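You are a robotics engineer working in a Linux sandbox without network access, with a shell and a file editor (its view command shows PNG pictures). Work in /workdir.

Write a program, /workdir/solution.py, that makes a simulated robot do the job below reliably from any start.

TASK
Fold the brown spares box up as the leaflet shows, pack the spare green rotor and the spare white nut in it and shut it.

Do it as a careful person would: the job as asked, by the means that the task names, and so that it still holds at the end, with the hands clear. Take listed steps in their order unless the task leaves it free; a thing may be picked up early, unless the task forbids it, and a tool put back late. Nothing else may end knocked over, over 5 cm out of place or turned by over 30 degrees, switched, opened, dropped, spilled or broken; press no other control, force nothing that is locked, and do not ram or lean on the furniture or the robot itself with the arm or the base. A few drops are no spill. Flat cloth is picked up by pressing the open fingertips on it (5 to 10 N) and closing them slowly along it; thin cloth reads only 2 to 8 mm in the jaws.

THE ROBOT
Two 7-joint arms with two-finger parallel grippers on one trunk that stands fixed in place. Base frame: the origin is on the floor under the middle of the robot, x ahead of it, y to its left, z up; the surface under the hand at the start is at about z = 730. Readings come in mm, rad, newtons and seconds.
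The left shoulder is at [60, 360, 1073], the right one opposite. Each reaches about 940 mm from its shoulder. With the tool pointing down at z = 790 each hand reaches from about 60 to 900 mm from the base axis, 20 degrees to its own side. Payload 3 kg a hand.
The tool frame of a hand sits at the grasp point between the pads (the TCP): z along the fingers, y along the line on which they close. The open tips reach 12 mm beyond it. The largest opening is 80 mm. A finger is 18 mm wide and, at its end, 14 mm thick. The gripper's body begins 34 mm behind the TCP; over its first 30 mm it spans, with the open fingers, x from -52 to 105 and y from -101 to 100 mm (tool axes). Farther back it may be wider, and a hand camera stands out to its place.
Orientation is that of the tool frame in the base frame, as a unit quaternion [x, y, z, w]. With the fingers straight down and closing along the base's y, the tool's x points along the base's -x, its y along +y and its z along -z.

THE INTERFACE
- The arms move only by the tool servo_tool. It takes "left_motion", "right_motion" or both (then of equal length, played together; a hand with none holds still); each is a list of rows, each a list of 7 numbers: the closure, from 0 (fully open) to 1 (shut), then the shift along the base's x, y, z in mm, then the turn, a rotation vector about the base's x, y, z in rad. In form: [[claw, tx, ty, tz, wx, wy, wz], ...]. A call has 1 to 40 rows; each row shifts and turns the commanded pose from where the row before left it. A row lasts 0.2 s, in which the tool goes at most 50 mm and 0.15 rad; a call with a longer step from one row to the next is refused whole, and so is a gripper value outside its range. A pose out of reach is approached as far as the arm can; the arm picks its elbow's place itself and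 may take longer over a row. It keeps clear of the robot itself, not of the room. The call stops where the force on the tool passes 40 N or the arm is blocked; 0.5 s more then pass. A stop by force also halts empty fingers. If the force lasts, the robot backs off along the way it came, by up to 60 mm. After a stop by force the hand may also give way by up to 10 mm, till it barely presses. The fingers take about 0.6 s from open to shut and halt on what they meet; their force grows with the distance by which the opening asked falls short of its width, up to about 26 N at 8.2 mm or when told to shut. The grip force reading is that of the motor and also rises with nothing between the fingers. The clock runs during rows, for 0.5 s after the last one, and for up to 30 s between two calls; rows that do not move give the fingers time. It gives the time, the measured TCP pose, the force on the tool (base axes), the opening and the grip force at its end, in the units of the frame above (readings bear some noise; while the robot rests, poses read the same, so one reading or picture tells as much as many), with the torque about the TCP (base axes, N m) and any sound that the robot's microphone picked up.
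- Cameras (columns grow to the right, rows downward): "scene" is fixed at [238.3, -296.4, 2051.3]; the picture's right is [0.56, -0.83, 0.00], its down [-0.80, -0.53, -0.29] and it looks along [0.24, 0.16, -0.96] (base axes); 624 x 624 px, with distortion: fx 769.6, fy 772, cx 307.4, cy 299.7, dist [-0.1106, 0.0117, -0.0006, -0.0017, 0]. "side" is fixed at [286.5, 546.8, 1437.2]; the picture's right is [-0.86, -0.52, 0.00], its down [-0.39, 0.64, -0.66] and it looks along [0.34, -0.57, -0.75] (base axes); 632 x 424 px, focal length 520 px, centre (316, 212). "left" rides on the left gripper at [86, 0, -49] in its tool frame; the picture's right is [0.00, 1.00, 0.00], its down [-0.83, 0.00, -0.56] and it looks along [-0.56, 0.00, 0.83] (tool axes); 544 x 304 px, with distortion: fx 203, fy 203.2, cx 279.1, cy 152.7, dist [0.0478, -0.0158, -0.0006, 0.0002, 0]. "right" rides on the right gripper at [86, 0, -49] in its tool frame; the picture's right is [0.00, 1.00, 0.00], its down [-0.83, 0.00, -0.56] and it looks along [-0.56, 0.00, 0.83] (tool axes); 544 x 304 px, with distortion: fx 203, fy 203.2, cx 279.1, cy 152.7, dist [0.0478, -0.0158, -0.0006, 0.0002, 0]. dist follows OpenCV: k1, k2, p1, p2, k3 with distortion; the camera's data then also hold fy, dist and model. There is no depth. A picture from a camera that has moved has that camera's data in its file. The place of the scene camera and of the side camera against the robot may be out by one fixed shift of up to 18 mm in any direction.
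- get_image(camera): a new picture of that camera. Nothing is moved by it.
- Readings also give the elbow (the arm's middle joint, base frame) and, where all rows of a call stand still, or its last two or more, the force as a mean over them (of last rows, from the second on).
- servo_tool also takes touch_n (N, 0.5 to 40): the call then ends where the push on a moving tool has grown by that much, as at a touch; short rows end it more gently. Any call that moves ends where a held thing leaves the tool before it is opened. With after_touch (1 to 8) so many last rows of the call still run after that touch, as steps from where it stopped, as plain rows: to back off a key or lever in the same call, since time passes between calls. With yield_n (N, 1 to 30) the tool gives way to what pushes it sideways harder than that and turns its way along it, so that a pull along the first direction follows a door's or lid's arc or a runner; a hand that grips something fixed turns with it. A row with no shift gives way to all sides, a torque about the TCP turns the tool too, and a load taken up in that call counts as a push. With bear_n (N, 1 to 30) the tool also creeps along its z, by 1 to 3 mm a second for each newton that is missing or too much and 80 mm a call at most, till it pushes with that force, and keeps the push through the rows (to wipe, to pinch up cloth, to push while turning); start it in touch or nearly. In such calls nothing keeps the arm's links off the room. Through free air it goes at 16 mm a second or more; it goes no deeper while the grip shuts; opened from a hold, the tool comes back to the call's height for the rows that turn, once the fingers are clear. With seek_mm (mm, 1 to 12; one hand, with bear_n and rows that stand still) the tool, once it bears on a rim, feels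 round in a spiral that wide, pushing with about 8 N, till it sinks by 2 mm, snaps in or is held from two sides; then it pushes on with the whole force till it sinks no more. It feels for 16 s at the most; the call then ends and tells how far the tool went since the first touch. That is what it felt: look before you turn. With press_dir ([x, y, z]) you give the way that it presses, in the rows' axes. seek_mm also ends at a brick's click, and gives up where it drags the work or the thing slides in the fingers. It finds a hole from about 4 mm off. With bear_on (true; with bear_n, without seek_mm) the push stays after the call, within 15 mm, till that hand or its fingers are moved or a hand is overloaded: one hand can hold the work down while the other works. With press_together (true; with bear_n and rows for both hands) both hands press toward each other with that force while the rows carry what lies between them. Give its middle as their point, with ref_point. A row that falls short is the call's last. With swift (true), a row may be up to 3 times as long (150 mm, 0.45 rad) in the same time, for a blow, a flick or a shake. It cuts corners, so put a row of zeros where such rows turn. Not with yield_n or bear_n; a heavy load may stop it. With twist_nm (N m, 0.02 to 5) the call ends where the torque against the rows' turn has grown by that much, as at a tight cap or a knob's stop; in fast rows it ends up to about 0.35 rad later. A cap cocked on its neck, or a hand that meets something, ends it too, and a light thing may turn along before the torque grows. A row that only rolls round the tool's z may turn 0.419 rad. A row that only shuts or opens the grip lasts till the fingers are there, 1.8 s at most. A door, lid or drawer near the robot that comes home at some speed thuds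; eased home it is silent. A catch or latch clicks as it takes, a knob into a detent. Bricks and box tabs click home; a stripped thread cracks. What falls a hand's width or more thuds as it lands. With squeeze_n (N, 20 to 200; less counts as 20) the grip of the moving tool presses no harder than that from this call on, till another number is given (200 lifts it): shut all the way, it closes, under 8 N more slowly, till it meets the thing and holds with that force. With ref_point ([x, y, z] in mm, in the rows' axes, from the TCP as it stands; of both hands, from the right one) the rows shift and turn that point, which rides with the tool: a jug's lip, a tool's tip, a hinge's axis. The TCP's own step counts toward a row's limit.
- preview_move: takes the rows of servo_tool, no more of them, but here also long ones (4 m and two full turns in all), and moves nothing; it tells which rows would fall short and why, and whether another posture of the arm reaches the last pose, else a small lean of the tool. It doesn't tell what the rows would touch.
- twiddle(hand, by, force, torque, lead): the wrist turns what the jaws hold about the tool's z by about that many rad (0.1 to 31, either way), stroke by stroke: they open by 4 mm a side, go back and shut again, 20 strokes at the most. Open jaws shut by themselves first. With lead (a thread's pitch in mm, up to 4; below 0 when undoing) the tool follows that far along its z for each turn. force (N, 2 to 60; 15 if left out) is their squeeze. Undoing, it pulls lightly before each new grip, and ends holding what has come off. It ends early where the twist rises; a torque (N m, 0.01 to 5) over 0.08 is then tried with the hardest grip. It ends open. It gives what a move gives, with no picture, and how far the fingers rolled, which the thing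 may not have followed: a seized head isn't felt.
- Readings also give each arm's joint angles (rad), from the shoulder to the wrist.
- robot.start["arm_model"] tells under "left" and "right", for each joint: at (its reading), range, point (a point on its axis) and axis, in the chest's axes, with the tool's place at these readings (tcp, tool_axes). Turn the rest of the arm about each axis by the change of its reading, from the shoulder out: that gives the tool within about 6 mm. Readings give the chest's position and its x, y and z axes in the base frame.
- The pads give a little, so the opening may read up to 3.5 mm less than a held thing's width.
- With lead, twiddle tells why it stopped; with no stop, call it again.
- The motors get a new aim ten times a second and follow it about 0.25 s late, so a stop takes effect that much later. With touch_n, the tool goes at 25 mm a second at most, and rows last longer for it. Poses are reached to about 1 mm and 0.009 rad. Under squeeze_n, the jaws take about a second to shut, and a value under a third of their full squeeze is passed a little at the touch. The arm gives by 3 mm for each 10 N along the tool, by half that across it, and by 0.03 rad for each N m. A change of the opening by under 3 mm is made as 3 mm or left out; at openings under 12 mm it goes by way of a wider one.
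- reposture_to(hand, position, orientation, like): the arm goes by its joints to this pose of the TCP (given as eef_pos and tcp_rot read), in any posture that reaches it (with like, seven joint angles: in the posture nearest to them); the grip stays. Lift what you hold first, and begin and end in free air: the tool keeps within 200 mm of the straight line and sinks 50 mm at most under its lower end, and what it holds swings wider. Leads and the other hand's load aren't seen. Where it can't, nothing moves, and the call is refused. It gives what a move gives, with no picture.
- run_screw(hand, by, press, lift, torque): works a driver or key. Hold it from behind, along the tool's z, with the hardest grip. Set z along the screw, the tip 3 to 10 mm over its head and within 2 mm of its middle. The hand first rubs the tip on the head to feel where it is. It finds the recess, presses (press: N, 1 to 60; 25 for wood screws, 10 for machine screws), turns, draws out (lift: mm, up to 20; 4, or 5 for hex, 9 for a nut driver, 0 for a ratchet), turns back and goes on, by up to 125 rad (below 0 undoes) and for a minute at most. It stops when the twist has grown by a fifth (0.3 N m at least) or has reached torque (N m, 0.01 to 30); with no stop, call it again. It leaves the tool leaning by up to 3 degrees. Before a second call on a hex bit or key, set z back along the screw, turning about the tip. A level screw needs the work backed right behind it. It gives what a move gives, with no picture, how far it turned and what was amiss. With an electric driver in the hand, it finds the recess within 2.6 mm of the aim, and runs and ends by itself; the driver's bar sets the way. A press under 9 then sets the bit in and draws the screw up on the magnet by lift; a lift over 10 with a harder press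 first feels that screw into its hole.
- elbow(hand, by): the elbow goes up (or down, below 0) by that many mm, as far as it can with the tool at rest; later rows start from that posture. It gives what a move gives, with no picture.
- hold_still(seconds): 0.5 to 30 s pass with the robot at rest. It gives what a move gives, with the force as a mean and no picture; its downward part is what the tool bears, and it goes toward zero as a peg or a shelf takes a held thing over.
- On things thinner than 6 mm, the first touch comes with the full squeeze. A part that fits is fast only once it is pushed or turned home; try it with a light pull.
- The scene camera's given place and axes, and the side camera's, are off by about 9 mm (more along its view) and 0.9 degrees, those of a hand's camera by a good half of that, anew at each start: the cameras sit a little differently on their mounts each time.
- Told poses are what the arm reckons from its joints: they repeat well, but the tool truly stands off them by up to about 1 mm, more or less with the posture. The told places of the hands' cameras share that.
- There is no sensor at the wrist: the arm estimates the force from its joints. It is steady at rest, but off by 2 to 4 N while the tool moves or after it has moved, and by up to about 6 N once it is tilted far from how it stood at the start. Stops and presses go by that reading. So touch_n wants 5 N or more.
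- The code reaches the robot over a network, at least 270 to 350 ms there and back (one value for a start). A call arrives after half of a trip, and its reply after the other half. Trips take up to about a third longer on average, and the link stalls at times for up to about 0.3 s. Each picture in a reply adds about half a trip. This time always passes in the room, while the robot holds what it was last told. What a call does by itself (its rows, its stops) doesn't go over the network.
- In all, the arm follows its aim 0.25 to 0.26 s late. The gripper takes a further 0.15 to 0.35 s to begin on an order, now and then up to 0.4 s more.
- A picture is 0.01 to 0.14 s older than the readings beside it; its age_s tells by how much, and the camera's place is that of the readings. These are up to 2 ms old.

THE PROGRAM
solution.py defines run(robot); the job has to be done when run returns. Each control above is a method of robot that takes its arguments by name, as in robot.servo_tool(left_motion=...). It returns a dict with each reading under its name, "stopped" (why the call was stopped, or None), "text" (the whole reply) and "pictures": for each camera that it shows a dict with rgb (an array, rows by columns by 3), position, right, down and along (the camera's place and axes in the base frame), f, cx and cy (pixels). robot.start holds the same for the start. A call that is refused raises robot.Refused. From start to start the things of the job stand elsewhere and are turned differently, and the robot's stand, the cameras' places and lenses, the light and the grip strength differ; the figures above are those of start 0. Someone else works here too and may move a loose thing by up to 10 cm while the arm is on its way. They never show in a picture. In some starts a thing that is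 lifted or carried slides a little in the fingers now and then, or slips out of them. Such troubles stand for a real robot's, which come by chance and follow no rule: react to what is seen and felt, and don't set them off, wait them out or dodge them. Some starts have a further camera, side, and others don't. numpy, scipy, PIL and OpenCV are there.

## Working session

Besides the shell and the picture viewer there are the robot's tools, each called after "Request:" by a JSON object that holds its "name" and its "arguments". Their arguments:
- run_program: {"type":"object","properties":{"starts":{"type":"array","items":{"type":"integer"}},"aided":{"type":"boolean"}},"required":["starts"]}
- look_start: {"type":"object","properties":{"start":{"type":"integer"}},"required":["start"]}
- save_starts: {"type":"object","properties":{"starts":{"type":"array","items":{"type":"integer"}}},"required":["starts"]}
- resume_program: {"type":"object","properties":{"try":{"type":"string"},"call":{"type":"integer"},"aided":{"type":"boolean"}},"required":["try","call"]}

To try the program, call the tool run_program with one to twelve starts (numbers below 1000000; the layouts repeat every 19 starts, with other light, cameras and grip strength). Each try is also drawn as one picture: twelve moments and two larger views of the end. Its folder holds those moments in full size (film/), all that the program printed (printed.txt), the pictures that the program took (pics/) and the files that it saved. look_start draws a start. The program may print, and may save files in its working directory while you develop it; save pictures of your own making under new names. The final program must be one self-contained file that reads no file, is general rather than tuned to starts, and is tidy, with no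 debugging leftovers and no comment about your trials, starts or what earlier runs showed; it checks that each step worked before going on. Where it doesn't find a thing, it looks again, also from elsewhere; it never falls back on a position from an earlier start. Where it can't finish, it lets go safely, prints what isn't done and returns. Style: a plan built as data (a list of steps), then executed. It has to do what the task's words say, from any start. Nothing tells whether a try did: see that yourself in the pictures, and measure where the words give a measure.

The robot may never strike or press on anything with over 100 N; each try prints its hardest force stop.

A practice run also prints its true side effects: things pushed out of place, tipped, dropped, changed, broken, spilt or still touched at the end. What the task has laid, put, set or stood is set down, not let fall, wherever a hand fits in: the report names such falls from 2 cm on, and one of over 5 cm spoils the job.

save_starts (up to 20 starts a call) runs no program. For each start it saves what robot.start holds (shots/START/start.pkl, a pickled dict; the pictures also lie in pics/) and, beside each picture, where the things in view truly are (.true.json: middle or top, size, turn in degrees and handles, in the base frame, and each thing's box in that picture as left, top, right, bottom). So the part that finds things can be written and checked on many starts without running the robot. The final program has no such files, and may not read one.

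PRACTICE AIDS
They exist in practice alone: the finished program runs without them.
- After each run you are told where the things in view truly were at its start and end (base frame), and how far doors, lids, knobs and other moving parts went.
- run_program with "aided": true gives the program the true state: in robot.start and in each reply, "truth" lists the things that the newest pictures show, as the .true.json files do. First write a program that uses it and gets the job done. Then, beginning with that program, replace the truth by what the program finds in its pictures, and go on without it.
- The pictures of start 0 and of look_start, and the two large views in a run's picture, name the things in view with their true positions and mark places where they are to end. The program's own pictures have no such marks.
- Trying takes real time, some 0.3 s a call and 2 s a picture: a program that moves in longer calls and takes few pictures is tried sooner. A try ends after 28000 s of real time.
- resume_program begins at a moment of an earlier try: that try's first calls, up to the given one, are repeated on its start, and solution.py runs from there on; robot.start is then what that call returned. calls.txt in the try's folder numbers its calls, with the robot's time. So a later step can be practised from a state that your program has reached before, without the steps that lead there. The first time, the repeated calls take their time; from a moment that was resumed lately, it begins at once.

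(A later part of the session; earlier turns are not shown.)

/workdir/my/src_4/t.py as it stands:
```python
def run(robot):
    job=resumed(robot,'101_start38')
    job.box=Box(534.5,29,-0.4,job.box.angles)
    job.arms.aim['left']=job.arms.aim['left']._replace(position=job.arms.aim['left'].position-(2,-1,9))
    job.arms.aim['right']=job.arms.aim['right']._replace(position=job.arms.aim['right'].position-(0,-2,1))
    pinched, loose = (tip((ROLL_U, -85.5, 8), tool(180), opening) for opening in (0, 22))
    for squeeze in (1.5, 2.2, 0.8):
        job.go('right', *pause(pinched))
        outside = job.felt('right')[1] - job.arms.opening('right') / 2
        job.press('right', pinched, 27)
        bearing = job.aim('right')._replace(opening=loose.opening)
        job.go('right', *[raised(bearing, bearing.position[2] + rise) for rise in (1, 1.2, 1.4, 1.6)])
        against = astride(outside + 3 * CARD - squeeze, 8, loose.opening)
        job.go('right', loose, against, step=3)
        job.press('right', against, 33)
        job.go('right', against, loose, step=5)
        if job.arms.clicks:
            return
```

```bash
cd /workdir; cat src/d_steps.py
```

```text
# ------------------------------------------------------------------------------------- moves about the box

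CRUISE = 125
STIFFNESS = 2.6


class Job:
    """The arms, the eyes and what is known about the box; poses are given in the box frame."""

    def __init__(self, robot):
        self.arms = Arms(robot)
        self.eyes = Eyes(self.arms)
        self.box = self.views = None

    def go(self, hand, *poses, **options):
        self.go_both({hand: poses}, **options)

    def go_both(self, paths, **options):
        self.arms.play({hand: [self.box.carry(pose) for pose in poses] for hand, poses in paths.items()}, **options)

    def in_box_frame(self, pose):
        return Pose(self.box.from_base(pose.position), turn('z', -self.box.yaw) * pose.rotation, pose.opening)

    def aim(self, hand):
        return self.in_box_frame(self.arms.aim[hand])

    def felt(self, hand, at=(0, 0)):
        """Where a place on the finger tips is, by the arm's readings."""
        pose = self.in_box_frame(self.arms.pose(hand))
        return pose.position + pose.rotation.apply([*at, TIP])

    def hover(self, hand, goal, cruise=CRUISE, tuck=0):
        """Go straight up and then across, to above the goal."""
        if self.aim(hand).position[2] < cruise - 1:
            self.go(hand, raised(self.aim(hand), cruise))
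        self.arms.fly(hand, self.box.carry(raised(goal, cruise)), tuck)

    def reach(self, hand, goal, cruise=CRUISE, tuck=0):
        self.hover(hand, goal, cruise, tuck)
        self.go(hand, raised(goal, cruise), raised(goal, goal.position[2] + 15), goal)

    def press(self, hand, touching, force, brace=(0, 0)):
        """Aim ever deeper than a pose that about touches, till the hand bears down with this force; tells if it does."""
        idle = self.arms.force(hand)[2]
        inward = self.box.from_base([60, 360 * OUTWARD[hand], TABLE_Z + touching.position[2]]) - touching.position
        give = np.array([*np.multiply(brace, 0.25), -1]) + 0.3 * inward / np.linalg.norm(inward)
        depth, missing = 0.0, force
        while missing > 4 and depth < 16:
            depth += min(missing / STIFFNESS, 10)
            self.go(hand, touching._replace(position=touching.position + depth * give), step=3.5)
            missing = force - (self.arms.force(hand)[2] - idle)
        return missing < force / 2

    def pin(self, hand, point, rotation, opening=80.0, at=(0, 0), force=24.0, tuck=0, brace=(0, 0)):
        """Press the finger tips on the card and leave them there, braced against the push that is to come."""
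        touching = tip(point, rotation, opening, at)
        self.reach(hand, raised(touching, touching.position[2] + 8), tuck=tuck)
        if not self.press(hand, touching, force, brace) or abs(self.felt(hand, at)[2] - point[2]) > 6:
            raise Trouble('the card is not where the hand was to hold it')

    def lift_off(self, cruise):
        """Lift both hands and part them or, if one arm is in the other's way, take each by itself up and outward."""
        def above(hand, out, ahead=0):
            pose = raised(self.aim(hand), cruise)
            return pose._replace(position=pose.position + (ahead, out * OUTWARD[hand], 0))
        for hand in HANDS:
            if self.arms.holds(hand) and self.aim(hand).opening < 20:
                with suppress(Trouble):
                    self.go(hand, self.aim(hand)._replace(opening=min(self.arms.opening(hand) + 14, 80)))
        try:
            self.go_both({'left': [above('left', 0), above('left', 80)], 'right': pause(above('right', 0), 2)})
        except Trouble:
            for hand in 2 * HANDS:
                with suppress(Trouble):
                    self.go(hand, above(hand, 25, ahead=40 * (self.arms.aim[hand].position[0] < 420)))

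    def stand_back(self, cruise=CRUISE):
        """Lift both hands off and take them to where their cameras see the whole box."""
        self.lift_off(cruise)
        views = {hand: tip((max(0, nearest - self.box.x), v, 180), own(hand), 80)
                 for hand, nearest, v in (('left', 510, 300), ('right', 400, -140))}
        for hand in sorted(HANDS, key=lambda h: -OUTWARD[h] * (views[h].position - self.aim(h).position)[1]):
            self.hover(hand, views[hand], cruise)
        self.go_both({hand: pause(views[hand], 2) for hand in HANDS})

    def pictures_from(self, places, shift):
        for hand, (x, y, z, yaw) in places.items():
            self.arms.fly(hand, Pose(np.array([x + shift[0], y + shift[1], z], float), tool(yaw), 80))
        return {hand: self.arms.picture(hand) for hand in HANDS}

    def survey(self):
        """Find the blank, from other places again if need be."""
        for shift in SURVEY_SHIFTS:
            self.box = self.eyes.calibrate([self.pictures_from(places, shift) for places in SURVEY], Box(530, 2 * shift[1], 0))
            if self.box:
                return
        raise Trouble('the flat blank is nowhere to be seen')

    def look(self, expected):
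        """Stand back and fit the box to what the hands see; if that fails, look from higher up."""
        for _ in range(2):
            with suppress(Trouble):
                self.stand_back()
                break
        views = [self.eyes.view(hand) for hand in HANDS]
        for shift in (*SURVEY_SHIFTS, None):
            box = fit_box(views, self.box, expected)
            if fit_quality(views, box) > GOOD_FIT:
                self.box, self.views = box, views
                return
            if shift:
                views = [self.eyes.view(*shot) for shot in self.pictures_from(SURVEY[1], shift).items()]
        raise Trouble('the box is nowhere to be seen')

    def find(self, spare):
        """Look for a spare from high up and then from close by, from one place after another."""
        def seen_from(place, middle, reach):
            self.arms.fly('right', Pose(np.array(place, float), picking(place), 80))
            return spot(self.eyes.view('right'), spare.likeness, (*middle[:2], TABLE_Z + spare.seen_at), reach)
        for place in SEARCH:
            seen = seen_from(place, (520, -130), (260, 420))
            for dx, dy, z in CLOSE_UPS if seen is not None else ():
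                closer = seen_from((seen[0] + dx, seen[1] + dy, TABLE_Z + z), seen, (110, 110))
                if closer is not None:
                    if np.linalg.norm(closer - seen) < 25:
                        return closer
                    seen = closer
        raise Trouble(f'the {spare.name} is nowhere to be seen')

    def packed(self, spare):
        seen = spot(self.views[1], spare.likeness, self.box.origin + (0, 0, spare.seen_at), (110, 110))
        return seen is not None and np.all(abs(self.box.from_base(seen)[:2]) < 82)


SURVEY = [{'left': (470, 230, 950, 0), 'right': (500, -100, 950, 0)},
          {'left': (520, 320, 960, -90), 'right': (520, -150, 950, 90)}]
SURVEY_SHIFTS = ((0, 0), (50, 60), (30, -60))
SEARCH = ((510, -200, 960), (500, -380, 950), (440, -140, 930), (600, -60, 950))
CLOSE_UPS = ((0, 0, 140), (-40, 0, 160), (0, 40, 150), (20, 20, 120))


def raised(pose, z):
    return pose._replace(position=np.array([*pose.position[:2], max(pose.position[2], z)]))


def pause(pose, rows=4):
    return [pose] * rows


class Edge:
    """The free edge of a panel, worked by a shut hand; places are (distance out from the crease, height)."""

    def __init__(self, job, hand, crease, outward, length, rotation):
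        self.job, self.hand, self.length, self.rotation = job, hand, length, rotation
        self.crease, self.outward = np.array(crease, float), np.array(outward, float)
        self.floor, self.lowest = 0.0, 6.0

    def pose(self, out, z):
        return tip((*(self.crease + out * self.outward), z), self.rotation, at=nose(self.rotation, -self.outward))

    def felt(self):
        place = self.job.felt(self.hand, nose(self.rotation, -self.outward))
        return (place[:2] - self.crease) @ self.outward, place[2]

    def go(self, *places, **options):
        self.job.go(self.hand, *[self.pose(*place) for place in places], **options)

    def engage(self):
        """Feel the card's height, skim the table up to the edge and press on it."""
        length = self.length
        self.job.reach(self.hand, self.pose(length - 22, 9))
        self.go((length - 22, 0.5), step=3)
        skim = self.felt()[1] - CARD + 0.7
        self.floor = skim + 1.2
        self.go((length - 22, 9), (length + 6, 9), (length + 6, self.floor), step=10)
        for _ in range(3):
            error = self.felt()[1] - skim
            if abs(error) < 0.25:
                break
            self.floor -= error
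            self.go((length + 6, self.floor))
        for push in (3, 5, 7, 9):
            self.go((length - push, self.floor + 0.3), step=3)
            if self.felt()[0] > length - push + 1.7:
                break
        return self.felt()[0] - length

    def pry(self, top=40):
        """Lift the flat panel by the friction on its edge, so that it stays a little raised."""
        self.crease = self.crease + self.outward * self.engage()
        length, self.lowest = self.length, self.floor + 0.8
        arc = [(length - 3.6 - 2.5 * sin(a)) * np.array([cos(a), sin(a)]) for a in np.linspace(0, top, 8)]
        self.go(*[(out, self.floor + z) for out, z in arc], step=10)
        self.go((length + 10, length * sin(top)), step=20)

    def lift(self, angle):
        """End up outside a panel that is raised, if it isn't yet."""
        if angle < 22:
            self.pry()
        else:
            self.job.reach(self.hand, self.pose(self.length + 10, 30))

    def sweep(self, stop, dig, last_step=10):
        """Get behind the raised panel, push it over to this angle and let it come back."""
        length, lowest, reach = self.length, self.lowest, self.length - 7

        def place(a):
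            if a <= 85:
                return length * cos(a) + 1.5 * sin(a) - 3.5, max(lowest, length * sin(a) - 5.5)
            return reach * cos(a) - sin(a), 1.5 + reach * sin(a) - 1.5 * cos(a) - dig * max(0, -cos(a))
        self.go((length + 10, 30), (length + 8, lowest + 6), step=20)
        self.go((length + 6, lowest), (length, lowest), *map(place, np.arange(10, stop - 45, 10)), step=10)
        self.go(*map(place, np.linspace(stop - 46, stop, 5)[1:]), step=last_step)
        self.go(*map(place, np.arange(stop, 88, -15)), (15, length - 3), (15, length + 30), step=14)


# ---------------------------------------------------------------------------------------------- the steps

def near_side_hands(box):
    """The hand that reaches the near side without crossing the other arm, and the other one."""
    return HANDS if box.yaw < 8 else HANDS[::-1]


def slide(job, home):
    """Take the box by a wall that stands and move it to where it lies square and has room."""
    if job.box.angles['front wall'] > 75:
        hand, grip, wide = 'right', tip((0, -85.5, 32), tool(180)), 34
    else:
        hand = near_side_hands(job.box)[0]
        grip, wide = tip((-96.5, 20 * OUTWARD[hand], 26), own(hand)), 60
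    job.reach(hand, grip._replace(opening=wide))
    job.go(hand, *pause(grip))
    if not job.arms.holds(hand):
        raise Trouble('the fingers missed the wall')
    way = [Box(*place) for place in between([(box.x, box.y, box.yaw) for box in (job.box, home)], 6)]
    job.arms.play({hand: [box.carry(grip) for box in way]}, step=15, swing=0.06)
    job.box = home
    job.go(hand, *pause(grip._replace(opening=wide)), raised(grip._replace(opening=wide), 80), step=15)


def fold_side(job, s):
    """The holder's palm must stay clear of the side that is swept over and of the one that already stands."""
    if s == NEAR:
        worker, holder = near_side_hands(job.box)
        job.pin(holder, (55, 28 * OUTWARD[holder], CARD), own(holder, 16), at=(TIP_HALF_WIDTH, 0), brace=(s, 0))
    else:
        worker = 'right'
        job.pin('left', (-76, 30, CARD), tool(), brace=(s, 0))
    edge = Edge(job, worker, (96.5 * s, (20 if s == NEAR else 45) * OUTWARD[worker]), (s, 0), 48.5, own(worker, 12))
    edge.lift(job.box.angles[f'{END[s]} side'])
    edge.crease[1] = 45 * OUTWARD[worker]
    edge.sweep(176, dig=2, last_step=0.9)


EAR_SWING = [(128, 82, 34), (126, 120, 33), (110, 138, 31), (89, 143, 30), (70, 130, 30), (62, 113, 32), (61, 99, 36),
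             (58, 88, 38), (54, 73, 38), (58, 55, 35), (68, 50, 35), (77, 50, 35)]
EAR_RELEASE = [(68, 50, 35), (58, 55, 35), (52, 73, 35), (55, 99, 35), (58, 125, 35), (60, 132, 90)]


def turn_ears(job, where, enough=80):
    """Push each ear right round, so that it comes back to square; the fingers rise to keep its tip off the crease."""
    (worker, holder), toward = (HANDS, 1) if where == 'back' else (HANDS[::-1], -1)
    if job.box.angles['front wall'] > 75:
        job.pin(holder, (0, -86, 51), own(holder, 10), force=15)
    else:
        job.pin(holder, (0, -toward * 124, CARD), own(holder), 60, force=17)
    for s in (NEAR, FAR):
        if job.box.angles[f'{END[s]} {where} ear'] < enough:
            swing, release = ([tip((s * u, toward * v, z), own(worker)) for u, v, z in way] for way in (EAR_SWING, EAR_RELEASE))
            job.reach(worker, swing[0])
            job.go(worker, *swing[1:], step=12, restarts=0)
            job.go(worker, *release, step=15)


ROLL_U = 50


def astride(v, z, opening=44, face='inner', lean=0):
    """The jaws across the front wall; the place is that of a face of the finger on the lid's side, or of the other one."""
    side = np.sign(nose(tool(180), (0, 1))[1])
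    offset = {'outer': opening / 2 + FINGER, 'inner': opening / 2, 'other': -opening / 2}[face]
    return tip((ROLL_U, v, z), tool(180, lean), opening, (0, side * offset))


def behind(wall, top, inner, below=5, back=0, opening=44):
    """The back of a finger on the inner wall, so far below its edge."""
    steep = wall + top + inner < 90
    place = front_chain(wall, top, inner, 49.5) - (0, below) if steep else front_chain(wall, top, inner, 49.5 - below)
    return astride(*(place + 2 * np.array([cos(wall), -sin(wall)]) - (back, 0)), opening, 'outer')


def lift_inner_wall(job):
    """Raise the flat strip by the friction on its edge, get a finger under it and bend it up; tells the folds it keeps."""
    edge = Edge(job, 'right', (0, -89), (0, -1), 105, tool(180))
    found = edge.engage() + 105
    edge.go(*[(found - push, edge.floor + z) for push, z in ((5.5, 0), (5.5, 6), (5.5, 13), (6.5, 26), (12, 42), (19, 54))],
            step=10)
    edge.go((111, 54), (111, 8), step=15)
    start = astride(-200, 3, face='outer')
    job.go('right', start._replace(opening=0), *pause(start), step=15)
    job.go('right', *[astride(v, z, face='outer') for v, z in ((-189, edge.floor + 0.6), (-188, 9), (-186, 19))], step=6)
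    job.go('right', *[behind(*folds) for folds in ((15, 12, 10), (21, 19, 14), (26, 32, 14), (24, 48, 14))], step=10)
    return 6, 22


def crease_front_wall(job, wall, top):
    """Push the inner wall upright, take it by its edge and lead the front wall up; tells the folds they keep."""
    v, z = front_chain(wall, top, 0, 49.5)
    way = [(v, max(z - 12, 12))] + [place for place in ((-176, 40), (-160, 53), (-137, 60)) if place[0] > v + 8]
    job.reach('right', astride(v - 16, way[0][1], 60, 'other'))
    job.go('right', *[astride(*place, 60, 'other') for place in way], step=10)
    job.go('right', *[astride(*way[-1], opening, 'other') for opening in (50, 40, 30, 20, 12)])
    arc = [astride(-90 - 48 * cos(a), 60 + 48 * (sin(a) - sin(20)) + 4 * (a > 20), 0) for a in range(20, 71, 10)]
    job.go('right', *pause(arc[0]), *arc, step=4, squeeze_n=20)
    job.go('right', *pause(arc[-1]._replace(opening=44)))
    return 28, 27


def push_front_wall_over(job, wall, top):
    """Push the wall up against the sides and the inner wall over, and walk that finger out to its edge."""
    rise = between([(wall, top, 0, 14), (90, min(top + 10, 78), 8, 16)], 4)
    over = between([rise[-1], (90, 79, 12, 7)], 3)
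    job.reach('right', behind(wall, top, 0, 14, back=25, opening=64))
    job.go('right', *[behind(*place, opening=64) for place in ((wall, top, 0, 14), *rise, *over)], step=8)
    job.go('right', astride(-47, 44, 62), astride(-43, 36, 57), step=4)


def gather_front_wall(job):
    """Stand a wall that is creased all through up again, and come down on the inner wall."""
    job.reach('right', astride(-142, 24, 80, 'other', lean=30))
    job.go('right', astride(-115, 27, 80, 'other', lean=30), astride(-93, 42, 80, 'other', lean=30), step=8)
    job.go('right', *[astride(-93, 42, opening, 'other', lean=30) for opening in (70, 60, 52, 52)])
    job.go('right', astride(-95, 34, 51, 'other'), step=6)


def lock_front_wall(job):
    """A pinch brings the tabs to their slots, one finger keeps them there, and the palm pushes them in till they click."""
    pinched, loose = (tip((ROLL_U, -85.5, 8), tool(180), opening) for opening in (0, 22))
    job.go('right', astride(-46, 29, 50), astride(-50, 22, 42), step=4, restarts=4)
    job.go('right', *[astride(*place) for place in ((-53, 15, 39), (-56, 10, 36), (-61, 6, 30), (-68, 6.5, 22), (-75, 7.5, 13))],
           step=3, restarts=4)
    for squeeze in (2.6, 3.5, 1.8):
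        job.go('right', *pause(pinched))
        if not job.arms.holds('right'):
            raise Trouble('the fingers missed the wall')
        outside = job.felt('right')[1] - job.arms.opening('right') / 2
        job.press('right', pinched, 27)
        bearing = job.aim('right')._replace(opening=loose.opening)
        job.go('right', *[raised(bearing, bearing.position[2] + rise) for rise in (1, 1.2, 1.4, 1.6)])
        against = astride(outside + 3 * CARD - squeeze, 8, loose.opening)
        job.go('right', loose, against, step=3)
        job.press('right', against, 32)
        job.go('right', against, loose, step=5)
        if job.arms.clicks:
            job.press('right', loose, 24)
            return job.go('right', loose, step=5)


def roll_front_wall(job):
    """Roll the front wall over the ears, from however far it is creased by now."""
    job.pin('left', (-17, 120, CARD), tool(), force=23, brace=(0, -1))
    wall, top = job.box.angles['front wall'], job.box.angles['wall top'] + job.box.angles['inner wall']
    if wall + top < 22:
        wall, top = lift_inner_wall(job)
    if wall < 20:
        wall, top = crease_front_wall(job, wall, top)
    try:
        if wall > 38 and top > 72:
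            gather_front_wall(job)
        else:
            push_front_wall_over(job, wall, top)
        lock_front_wall(job)
    finally:
        wide = job.aim('right')._replace(opening=78)
        job.go('right', *pause(wide), raised(wide, CRUISE), step=20)


def fold_wing(job, s):
    job.pin('right', (-15 * s, 170, CARD), own('right', 18), 70, at=(TIP_HALF_WIDTH, 0), brace=(s, 0))
    edge = Edge(job, 'left', (92 * s, 268), (s, 0), 41, own('left', 12))
    edge.lift(job.box.angles[f'{END[s]} wing'])
    edge.sweep(172, dig=4)


def fold_flap(job):
    """The flap is left short of square: its spring against the front wall is what keeps the lid shut."""
    job.pin('right', (0, 170, CARD), own('right', 18), 70, at=(TIP_HALF_WIDTH, 0), brace=(0, 1))
    edge = Edge(job, 'left', (0, 305.6), (0, 1), 40.4, tool())
    edge.lift(job.box.angles['flap'])
    edge.rotation, edge.lowest = own('left', 12), 6
    edge.sweep(128, dig=2)


def raise_back_wall(job):
    """Lead the lid up by its flap, held taut so that the back wall's crease takes the fold."""
    def pose(wall, lid, lean, opening=0.0, back=0.0):
        return tip((-10, *lid_chain(wall, lid, 168.6)), tool(0, lean), opening, depth=26 + back)

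    def lead(*way):
        job.go('left', *[pose(*folds) for folds in between(way, 4)], step=12, squeeze_n=20)

    def let_go(folds):
        job.go('left', *pause(pose(*folds, 56)), pose(*folds, 56, 60), step=15)

    job.pin('right', (-96.5, -55, 49.5), own('right', 30), 0, at=(TIP_HALF_WIDTH, FINGER / 2), force=22)
    start, trial, top, rest = (job.box.angles['back wall'], job.box.angles['lid'], 0), (28, 20, 24), (82, 14, 43), (36, 12, 28)
    job.reach('left', pose(*start, 56), 170)
    job.go('left', *pause(pose(*start)), squeeze_n=20)
    idle = job.arms.force('left')
    lead(start, (10, 18, 10), trial)
    if np.linalg.norm(job.arms.force('left') - idle) > 10:
        lead(trial, (2, 12, 5))
        let_go((2, 12, 5))
        job.look({'lid': 8})
        turn_ears(job, 'back', enough=180)
        raise Trouble('a back ear was in the way')
    lead(trial, (55, 20, 37), top)
    lead(top, (58, 14, 35), rest)
    let_go(rest)


Spare = namedtuple('Spare', 'name likeness seen_at width height grip place')
ROTOR = Spare('rotor', rotor_likeness, 26, 32, 24, 11, (-27, 0))
NUT = Spare('nut', nut_likeness, 15, 28, 18, 11, (56, 0))


def picking(place):
    """The hand's turn over the tray: the farther to the right, the more its short side is that way."""
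    return tool(np.interp(place[1], (-440, -250), (-90, -20)))


def pack(job, spare):
    """Feel for the spare's top, take it by its sides and set it down in the box."""
    seen = job.find(spare)
    hand, found, wide = 'right', job.box.from_base(seen), spare.width + 22

    def pose(z, opening=0.0):
        return tip((*found[:2], z), turn('z', -job.box.yaw) * picking(seen), opening)

    def inside(z):
        return tip((*spare.place, z), tool(-20))
    job.reach(hand, pose(spare.height + 18))
    if not job.arms.touch(hand, 22):
        raise Trouble(f'the {spare.name} is not where it was seen')
    top = job.felt(hand)[2]
    job.go(hand, pose(top + 8), pose(top + 8, wide), pose(top - spare.grip, wide), step=8)
    job.go(hand, *pause(pose(top - spare.grip), 3), squeeze_n=20)
    if abs(job.arms.opening(hand) - spare.width) > 10:
        raise Trouble(f'the fingers missed the {spare.name}')
    down = CARD + spare.height - spare.grip
    try:
        job.go(hand, pose(down + 62), inside(down + 62), inside(down + 12), step=20, squeeze_n=20)
    finally:
        if job.arms.holds(hand):
            job.arms.touch(hand, 78)
    loose = job.aim(hand)._replace(opening=spare.width + 10)
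    job.go(hand, loose, raised(loose, 80), step=15)


def on_lid(wall, lid, along=115, off=CARD / 2):
    """The shut left hand on the lid's outer face."""
    rotation = own('left', np.interp(wall + lid, (115, 150), (40, 18)))
    corner = TIP_HALF_WIDTH * abs(rotation.apply([1, 0, 0]) @ (0, sin(wall + lid), -cos(wall + lid)))
    return tip((30, *lid_chain(wall, lid, along, off + corner)), rotation)


def tuck_flap_in(job, wall, lid):
    """Push the lid over from behind with one hand while the other holds the box and then tucks the flap in."""
    slant = own('right', 25)

    def tucker(v, z):
        return tip((-15, v, z), slant, 60, at=(-TIP_HALF_WIDTH, 0))

    job.pin('right', (-15, -86, 51), slant, 60, at=(TIP_HALF_WIDTH, 0), force=20, tuck=30)
    job.go('left', tip((0, 340, 200), own('left', 20)), on_lid(wall, lid, 195, 30), on_lid(wall, lid, 150, 22))
    way = [(35, 20, 145), (50, 25, 138), (65, 30, 130), (80, 33, 125), (88, 35, 125)]
    way = [(wall, lid, 150)] + [place for place in way if sum(place[:2]) > min(wall + lid + 10, 120)]
    job.go('left', *[on_lid(*place) for place in between(way, 3)], step=14)
    job.go('right', tucker(-78, 68), tucker(-130, 76), step=10)
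    job.go('left', *[on_lid(90, a) for a in (41, 45, 51, 55, 61, 65, 68, 72)], step=10)
    job.go('right', tucker(-74, 74), step=8)
    job.go_both({'left': [on_lid(90, 76), on_lid(90, 80)], 'right': [tucker(-74, 65), tucker(-77, 62)]}, step=5)
    job.go('right', tucker(-108, 70), tucker(-115, 90), step=10)


def shut_lid(job):
    wall, lid = job.box.angles['back wall'], job.box.angles['lid']
    if wall + lid < 166:
        tuck_flap_in(job, wall, lid)
    else:
        job.reach('left', on_lid(90, 74))
    job.go('left', *[on_lid(90, a) for a in (84, 87, 90, 92)], step=5)
    job.go('left', raised(job.aim('left'), 90), step=5)
```

```bash
cd /workdir; cat src/e_plan.py src/dev.py src/x_dev.py src/t.py; cat my/T my/S my/G my/E2 my/C
```

```text
# ----------------------------------------------------------------------------------------------- the plan

Step = namedtuple('Step', 'name action room folds check', defaults=(None, {}, lambda job: True))
Fold = namedtuple('Fold', 'least usual most')

BLANK = (-138, 150, -191, 346)
SIDE_ROOM = room(428, BLANK, (150, 243, -150, 10))
FRONT_ROOM = room(440, BLANK, (150, 180, -225, -30), (-12, 12, -230, -191), (38, 62, -272, -191))
TRAY_AND_LID = (-125, 135, -95, 380)
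BACK_ROOM = room(470, BLANK, (135, 180, 30, 225))
FAR_WING_ROOM = room(490, TRAY_AND_LID, (135, 245, 216, 375))
NEAR_WING_ROOM = room(522, TRAY_AND_LID)
LID_ROOM = room(490, TRAY_AND_LID)

RAISED, SPLAYED, SQUARE, TUCKABLE = Fold(80, 90, 110), Fold(-70, -38, 30), Fold(78, 90, 105), Fold(52, 68, 125)
HIDDEN = Fold(45, 90, 125)

PLAN = [
    Step('stand the near side up', partial(fold_side, s=NEAR), None,
         {'near side': RAISED, 'near front ear': SPLAYED, 'near back ear': SPLAYED}),
    Step('stand the far side up', partial(fold_side, s=FAR), SIDE_ROOM,
         {'far side': RAISED, 'far front ear': SPLAYED, 'far back ear': SPLAYED}),
    Step('turn the back ears in', partial(turn_ears, where='back'), BACK_ROOM,
         {'near back ear': SQUARE, 'far back ear': SQUARE}),
    Step('turn the front ears in', partial(turn_ears, where='front'), FRONT_ROOM,
         {'near front ear': SQUARE, 'far front ear': SQUARE}),
    Step('roll the front wall over the ears', roll_front_wall, FRONT_ROOM,
         {'front wall': SQUARE, 'wall top': HIDDEN, 'inner wall': HIDDEN, 'near side': SQUARE, 'far side': SQUARE,
          'near front ear': HIDDEN, 'far front ear': HIDDEN}, check=lambda job: job.arms.clicks > 0),
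    Step('bend the far wing up', partial(fold_wing, s=FAR), FAR_WING_ROOM, {'far wing': SQUARE}),
    Step('bend the near wing up', partial(fold_wing, s=NEAR), NEAR_WING_ROOM, {'near wing': SQUARE}),
    Step('bend the flap up', fold_flap, LID_ROOM, {'flap': TUCKABLE}),
    Step('raise the back wall', raise_back_wall, LID_ROOM,
         {'back wall': Fold(12, 29, 125), 'lid': Fold(-15, 0, 125)}),
    Step('pack the rotor', partial(pack, spare=ROTOR), check=lambda job: job.packed(ROTOR)),
    Step('pack the nut', partial(pack, spare=NUT), check=lambda job: job.packed(NUT)),
    Step('shut the lid', shut_lid, None, {'back wall': Fold(80, 89, 100), 'lid': Fold(82, 92, 105)},
         check=lambda job: job.box.angles['back wall'] + job.box.angles['lid'] > 174),
]
TRIES = 5


def make_room(job, steps):
    """Slide the box if it lies askew or the first of these steps would be cramped; the later ones have a say."""
    def cost(home):
        first, *later = (max(job.eyes.crowding(needed, home), -12) for needed in rooms)
        return first + sum(6 if lack > -3 else 0.1 * lack for lack in later) + 0.01 * np.hypot(home.x - 510, home.y - 20)
    rooms = list({id(step.room): step.room for step in steps if step.room}.values())
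    home = min((Box(x, y, 0, job.box.angles) for x in range(420, 615, 5) for y in range(-35, 125, 5)), key=cost)
    bearable = max(0, job.eyes.crowding(rooms[0], home) + 6)
    for _ in range(3):
        if abs(job.box.yaw) < 6 and job.eyes.crowding(rooms[0], job.box) <= bearable:
            return
        slide(job, home)
        job.look({})


def done(job, step):
    return all(fold.least <= job.box.angles[name] <= fold.most for name, fold in step.folds.items()) and step.check(job)


def carry_out(job, steps):
    """Do the first of these steps, and again if the pictures don't show it done."""
    step = steps[0]
    for _ in range(TRIES):
        try:
            if step.room:
                make_room(job, steps)
            step.action(job)
        except Trouble as trouble:
            print(f'While trying to {step.name}: {trouble}')
        job.look({name: fold.usual for name, fold in step.folds.items()})
        if done(job, step):
            return
    raise Trouble(f'could not {step.name}')


def run(robot):
    job, steps = Job(robot), list(PLAN)
    try:
        job.survey()
        while steps:
            carry_out(job, steps)
            steps.pop(0)
        print('The box is folded, packed and shut.')
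    except Trouble as trouble:
        if job.box:
            with suppress(Trouble):
                job.lift_off(CRUISE)
        print(f'Stopped: {trouble}. Not done: {"; ".join(step.name for step in steps)}.')
# ---- development harness (never part of the final program)
import sys, pickle, traceback
sys.path.insert(0,'/workdir')
import kin, card
SH={'near side':'LS','far side':'RS','near front ear':'LF','far front ear':'RF','near back ear':'LB','far back ear':'RB','front wall':'FW','wall top':'WT','inner wall':'IW','back wall':'BW','lid':'LID','near wing':'LW','far wing':'RW','flap':'FL'}
TN={n:'brown spares box '+n.replace('near','left').replace('far','right').replace(' wing',' lid wing').replace('flap','lid flap') for n in SH}
def I(v): return ','.join(str(int(round(x))) for x in v)
def log(*a):
    with open('log.txt','a') as f: f.write(' '.join(map(str,a))+'\n')
class Dev:
    truth={}; F={}; told={}; job=None; n=0; pics=[]
    arms={h:kin.Arm(pickle.load(open('/workdir/shots/0/start.pkl','rb')),h) for h in HANDS}
def note(r):
    for t in r.get('truth') or []: Dev.truth[t['name']]=t
def true_box():
    b=Dev.truth.get('brown spares box')
    if not b: return None
    yaw=[b['yaw']]
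    for n,o in (('near side',90),('far side',-90),('front wall',180),('back wall',0)):
        if TN[n] in Dev.truth:
            a=Dev.truth[TN[n]]['axis']; y=(np.degrees(np.arctan2(a[1],a[0]))-o+180)%360-180
            if abs(y-b['yaw'])<0.9: yaw.append(y)
    return Box(*b['centre'][:2],float(np.mean(yaw)),{n:Dev.truth[TN[n]]['now'] for n in SH if TN[n] in Dev.truth})
class Spy:
    def __init__(s,robot):
        s.r=robot; s.start={**{k:v for k,v in pickle.load(open('/workdir/shots/0/start.pkl','rb')).items() if k in('arm_model','chest position')},**robot.start}; s.Refused=getattr(robot,'Refused',Exception); note(robot.start)
    def get_image(s,camera):
        r=s.r.get_image(camera=camera); note(r); return r
    def elbow(s,**k):
        r=s.r.elbow(**k); note(r); log('  elbow',k,I(r[k['hand']+'_elbow'])); return r
    def hold_still(s,**k):
        r=s.r.hold_still(**k); note(r); return r
    def reposture_to(s,**k):
        r=s.r.reposture_to(**k); note(r); log('  reposture'); return r
    def servo_tool(s,**k):
        r=s.r.servo_tool(**k); note(r); job=Dev.job
        box=job.box or Box(0,0,0); o=''
        where=[f for f in traceback.extract_stack()[:-1] if f.name not in('go','go_both','play','servo','recover','<listcomp>')][-1]
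        for h in HANDS:
            if h+'_motion' not in k:
                F=turn('z',-box.yaw).apply(r[h+'_force'])
                if np.linalg.norm(F-Dev.F.get(h,0))>4: o+=f' ({h[0]} F {I(F)})'; Dev.F[h]=F
                continue
            Dev.F[h]=turn('z',-box.yaw).apply(r[h+'_force'])
            aim=job.arms.aim[h].position+np.sum(np.array(k[h+'_motion'])[:,1:4],0); p=np.array(r[h+'_eef_pos']); Z=turn('z',-box.yaw); w=r[h+'_gripper_width']
            o+=f" {h[0].upper()} {I(box.from_base(p))} e {I(Z.apply(p-aim))} F {I(Z.apply(r[h+'_force']))}"+(f" w{w:.1f}" if 0.3<w<79 else '')
        extra=[l.replace(' (the readings are from after the stop); the commanded pose is now the measured one','').replace('out of reach, approached as far as the arm can','OOR')[:110] for l in r['text'].split('\n') if not l.startswith(('t:','left_','right_','chest ','left joints allow','stops so far','hardest press','right joints allow'))]
        t=true_box(); a=''
        if t:
            for n,v in t.angles.items():
                if abs(v-Dev.told.get(n,0))>=1.5: Dev.told[n]=v; a+=f' {SH[n]}={v:.0f}'
            d=box.from_base(t.origin)[:2]; b=Dev.truth['brown spares box']; st=f" box={I(d)} y{t.yaw-box.yaw:.0f}"+(f" t{b['tilt']}" if b['tilt'] else '')
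            if job.box and (np.abs(d).max()>1.6 or abs(t.yaw-box.yaw)>0.9 or b['tilt']): a+=st
            for h in HANDS:
                c=card.clearance({SH[n]:v for n,v in t.angles.items()},t.from_base(r[h+'_eef_pos']),(turn('z',-t.yaw)*Rotation.from_quat(r[h+'_tcp_rot'])).as_matrix(),r[h+'_gripper_width'],0)
                a+=''.join(f" {h[0].upper()}:{n}{v:.0f}" for n,v in c.items() if not n.startswith(('tip','fing')))
        g,n=kin.arm_gap(Dev.arms,{h:r[h+'_joint angles'] for h in HANDS})
        if g<28: a+=f' GAP {n}{g:.0f}'
        for h in HANDS:
            if r[h+'_elbow'][1]<-425: a+=f" ELBOW{r[h+'_elbow'][1]:.0f}"
        log(f"[{r['t']:.0f}] {where.name}",o,*extra,'|'+a)
        with open('data.pkl','ab') as f: pickle.dump(({k:v for k,v in r.items() if k not in('pictures','text')},{h+'':job.arms.aim[h].position for h in HANDS},where.name),f)
        return r
def keep(pics,tag,box=None,**more):
    Dev.n+=1; t=true_box()
    pickle.dump(dict(**more,pics=pics,tag=tag,truth=dict(Dev.truth),true=t and (t.x,t.y,t.yaw,t.angles),guess=box and (box.x,box.y,box.yaw,box.angles)),open(f'look{Dev.n:02d}.pkl','wb'))

# ---- dev hooks
_run=run; _init=Job.__init__; _cal=Eyes.calibrate; _fit=fit_box; _carry=carry_out; _spot=spot; _slide=slide
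def _i(s,robot): _init(s,robot); Dev.job=s
Job.__init__=_i
def errs(b,names=()):
    t=true_box()
    if b is None: return 'NONE'
    o=f'at {b.x:.0f},{b.y:.0f} y{b.yaw:.1f}'
    if t: o+=f' err {b.x-t.x:.1f},{b.y-t.y:.1f},{b.yaw-t.yaw:.1f}'
    return o+''.join(f' {SH[n]}={b.angles[n]:.0f}'+(f'({t.angles[n]:.0f})' if t else '') for n in names)
def _c(s,rounds,guess):
    b=_cal(s,rounds,guess); keep([p[h] for p in rounds for h in HANDS],'survey'); log('>> survey',errs(b))
    pickle.dump((s.mounts,s.colours,s.depths),open('eyes.pkl','wb')); return b
Eyes.calibrate=_c
def fit_box(views,box,expected):
    b=_fit(views,box,expected); keep([v.picture for v in views],Dev.tag,box,expected=expected,fit=(b.x,b.y,b.yaw,b.angles))
    log('>>',errs(b,expected),f'q{fit_quality(views,b):.2f} clicks {Dev.job.arms.clicks}'); return b
def spot(view,likeness,middle,reach):
    p=_spot(view,likeness,middle,reach); n='rotor' if likeness is rotor_likeness else 'nut'
    t=Dev.truth.get({'rotor':'spare green rotor','nut':'spare white nut'}[n]); keep([view.picture],'spot '+n,Dev.job.box,middle=middle,reach=reach,found=p)
    log('>> spot',n,None if p is None else I(p[:2]),I(t['centre']) if t else ''); return p
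def slide(job,home):
    log(f'== slide to {home.x},{home.y}',[round(float(job.eyes.crowding(r,home))) for r in (SIDE_ROOM,FRONT_ROOM,BACK_ROOM,FAR_WING_ROOM,NEAR_WING_ROOM)]); _slide(job,home)
def carry_out(job,steps):
    Dev.tag=steps[0].name; log('==',Dev.tag); _carry(job,steps)
def print(*a): log('!!',*a); sys.stdout.write(' '.join(map(str,a))+'\n')
def resumed(robot,tr):
    import glob
    job=Job(Spy(robot)); Dev.tag='resume'
    job.eyes.mounts,job.eyes.colours,job.eyes.depths=pickle.load(open(glob.glob(f'/workdir/runs/{tr}*/eyes.pkl')[0],'rb'))
    pickle.dump((job.eyes.mounts,job.eyes.colours,job.eyes.depths),open('eyes.pkl','wb'))
    for c in ('scene','left','right'): job.arms.picture(c)
    job.box=true_box(); return job
def play(job,first,last=None):
    steps=PLAN[first:]
    try:
        for k in range(len(PLAN[first:last])): carry_out(job,steps[k:])
    except Trouble as t: print('END',t)
def run(robot): _run(Spy(robot))
def run(robot):
    job=resumed(robot,'111_start44')
    def trial(hand,toward,x,y):
        job.box=Box(x,y,0)
        way=[tip((-u,toward*v,55),own(hand)) for u,v,z in EAR_SWING[:6]]
        try:
            job.hover(hand,way[0]); job.go(hand,*way,restarts=0); o='ok'
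        except Trouble as t: o=str(t)[:90]
        r=job.arms.reading; log('##',hand,x,y,o,I(r[hand+'_eef_pos']),I(np.degrees(r[hand+'_joint angles'])))
        job.arms.fly(hand,tip((420,toward*150,900),own(hand)))
    for x,y in ((485,120),(475,110),(465,110),(455,110),(460,60),(450,60),(440,60),(440,20),(428,20)): trial('left',1,x,y)
    job.box=Box(444,109,0); job.stand_back()
    for x,y in ((440,-35),(428,-35)): trial('right',-1,x,y)
#!/usr/bin/env python3
# my/T try: tab position during the lock
import sys,glob,pickle,numpy as np
for d in sorted(glob.glob('/workdir/runs/'+sys.argv[1]+'*')):
    print(d.split('/')[-1]); f=open(d+'/data.pkl','rb'); T={}; last=None; n=0; CK=[l.split()[0] for l in open(d+'/log.txt') if 'heard: click' in l]
    while True:
        try: r,aim,w=pickle.load(f)
        except EOFError: break
        for t in r.get('truth') or []: T[t['name']]=t
        try: a,b,c=[T['brown spares box '+k]['now'] for k in ('front wall','wall top','inner wall')]
        except KeyError: continue
        if a+b+c<255: continue
        h=np.radians(np.cumsum([a,b,c])); L=np.array([48,7,49])
        v=-89-L@np.cos(h); z=1.5+L@np.sin(h); ck=f"[{r['t']:.0f}]" in CK
        key=(round(v,1),round(z,1),round(r['right_gripper_width']))
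        if key!=last or ck: print(f" {r['t']:.0f} {w[:5]} FW{a:.1f} WT{b:.1f} IW{c:.1f} tab v{v:.1f} z{z:.1f} w{r['right_gripper_width']} Fz{r['right_force'][2]:.0f}",'CLICK'*ck)
        last=key; n+=1 if (n or ck) else 0
        if n>int(sys.argv[2]) if len(sys.argv)>2 else n>1: break
#!/usr/bin/env python3
# summary of the newest n runs (or those matching a pattern); only steps with something to note unless -a
import sys,glob,os,re
a=[x for x in sys.argv[1:] if x!='-a'] or ['1']
ds=sorted(glob.glob('/workdir/runs/*'),key=lambda d:(d.split('/')[-1][:3],os.path.getmtime(d)))
ds=ds[-int(a[0]):] if len(a[0])<3 else [d for d in ds if d.split('/')[-1].startswith(a[0])]
for d in ds:
    print(d.split('/')[-1]); out=[['survey']]
    for l in open(d+'/log.txt'):
        l=l.strip()
        if l.startswith('== slide'): out[-1].append(l[3:])
        elif l.startswith('=='): out.append([l[3:].replace(' the ',' ')[:18]])
        elif l.startswith('>> spot'):
            if 'None' in l: out[-1].append(l[3:])
        elif l.startswith('>>'): out[-1].append(l[3:].replace('clicks ','c').replace('at ','@'))
        elif l.startswith('!!'): out[-1].append(re.sub(r'While trying to [^:]*:','',l)[:70])
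        elif l.startswith('['):
            t,w=l.split()[:2]
            m=re.search(r'stopped in row \d+ \((\w+) hand\): (?:the force on the tool passed its limit at (\d+)|(?!the force on the tool changed)(.{30}))',l)
            if m: out[-1].append(f'{t}{w}:STOP {m[1][0]}{m[2] or m[3]}')
            for k in ('OOR','thud','leant'):
                if k in l: out[-1].append(f'{t}{w}:{k}')
    for o in out:
        if '-a' in sys.argv or len(o)>2 or o is out[-1]: print('  ',' | '.join(o)[:int(os.environ.get('C',400))])
#!/bin/bash
# my/G try from-pattern [lines]: shortened log
d=$(ls -d /workdir/runs/$1* | tail -1)
awk -v p="$2" '$0~p{f=1} f' $d/log.txt | grep -v "reposture\|engage\|stand_back\|lift_off" | sed -E 's/_front_wall(_over)?//; s/_inner_wall//; s/stopped in row ([0-9]+) \((.)[a-z]* hand\): the force on the tool passed its limit at/STOP\1\2/; s/ [LR]:body-[A-Z]+-?[0-9]+//g' | sed -n "${3:-1,60}p" | cut -c1-${C:-160}
#!/usr/bin/env python3
# my/E2 prefix...: all true angles at the end
import sys,glob,pickle
N={'LS':'left side','RS':'right side','LB':'left back ear','RB':'right back ear','FW':'front wall','WT':'wall top','IW':'inner wall','BW':'back wall','LID':'lid','FL':'lid flap','LW':'left lid wing','RW':'right lid wing'}
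print(' '*12,*[f'{k:>5}' for k in N])
for p in sys.argv[1:]:
  for d in sorted(glob.glob('/workdir/runs/'+p+'*')):
    try: f=open(d+'/data.pkl','rb')
    except OSError: continue
    T={}; pre=None
    g=lambda:' '.join(f"{T.get('brown spares box '+k,{}).get('now',0):5.1f}" for k in N.values())
    while True:
        try: r,aim,w=pickle.load(f)
        except EOFError: break
        for t in r.get('truth') or []: T[t['name']]=t
        if w=='shut_lid' and not pre: pre=g()
    if pre: print(f"{d.split('/')[-1]:12}",g())
#!/bin/bash
# call number of the last call that ended at or before time $1 in try $2
d=$(ls -d /workdir/runs/${2:-*}* | tail -1); awk -v t=$1 '$2<=t+0.6{l=$0} END{print l}' $d/calls.txt
```

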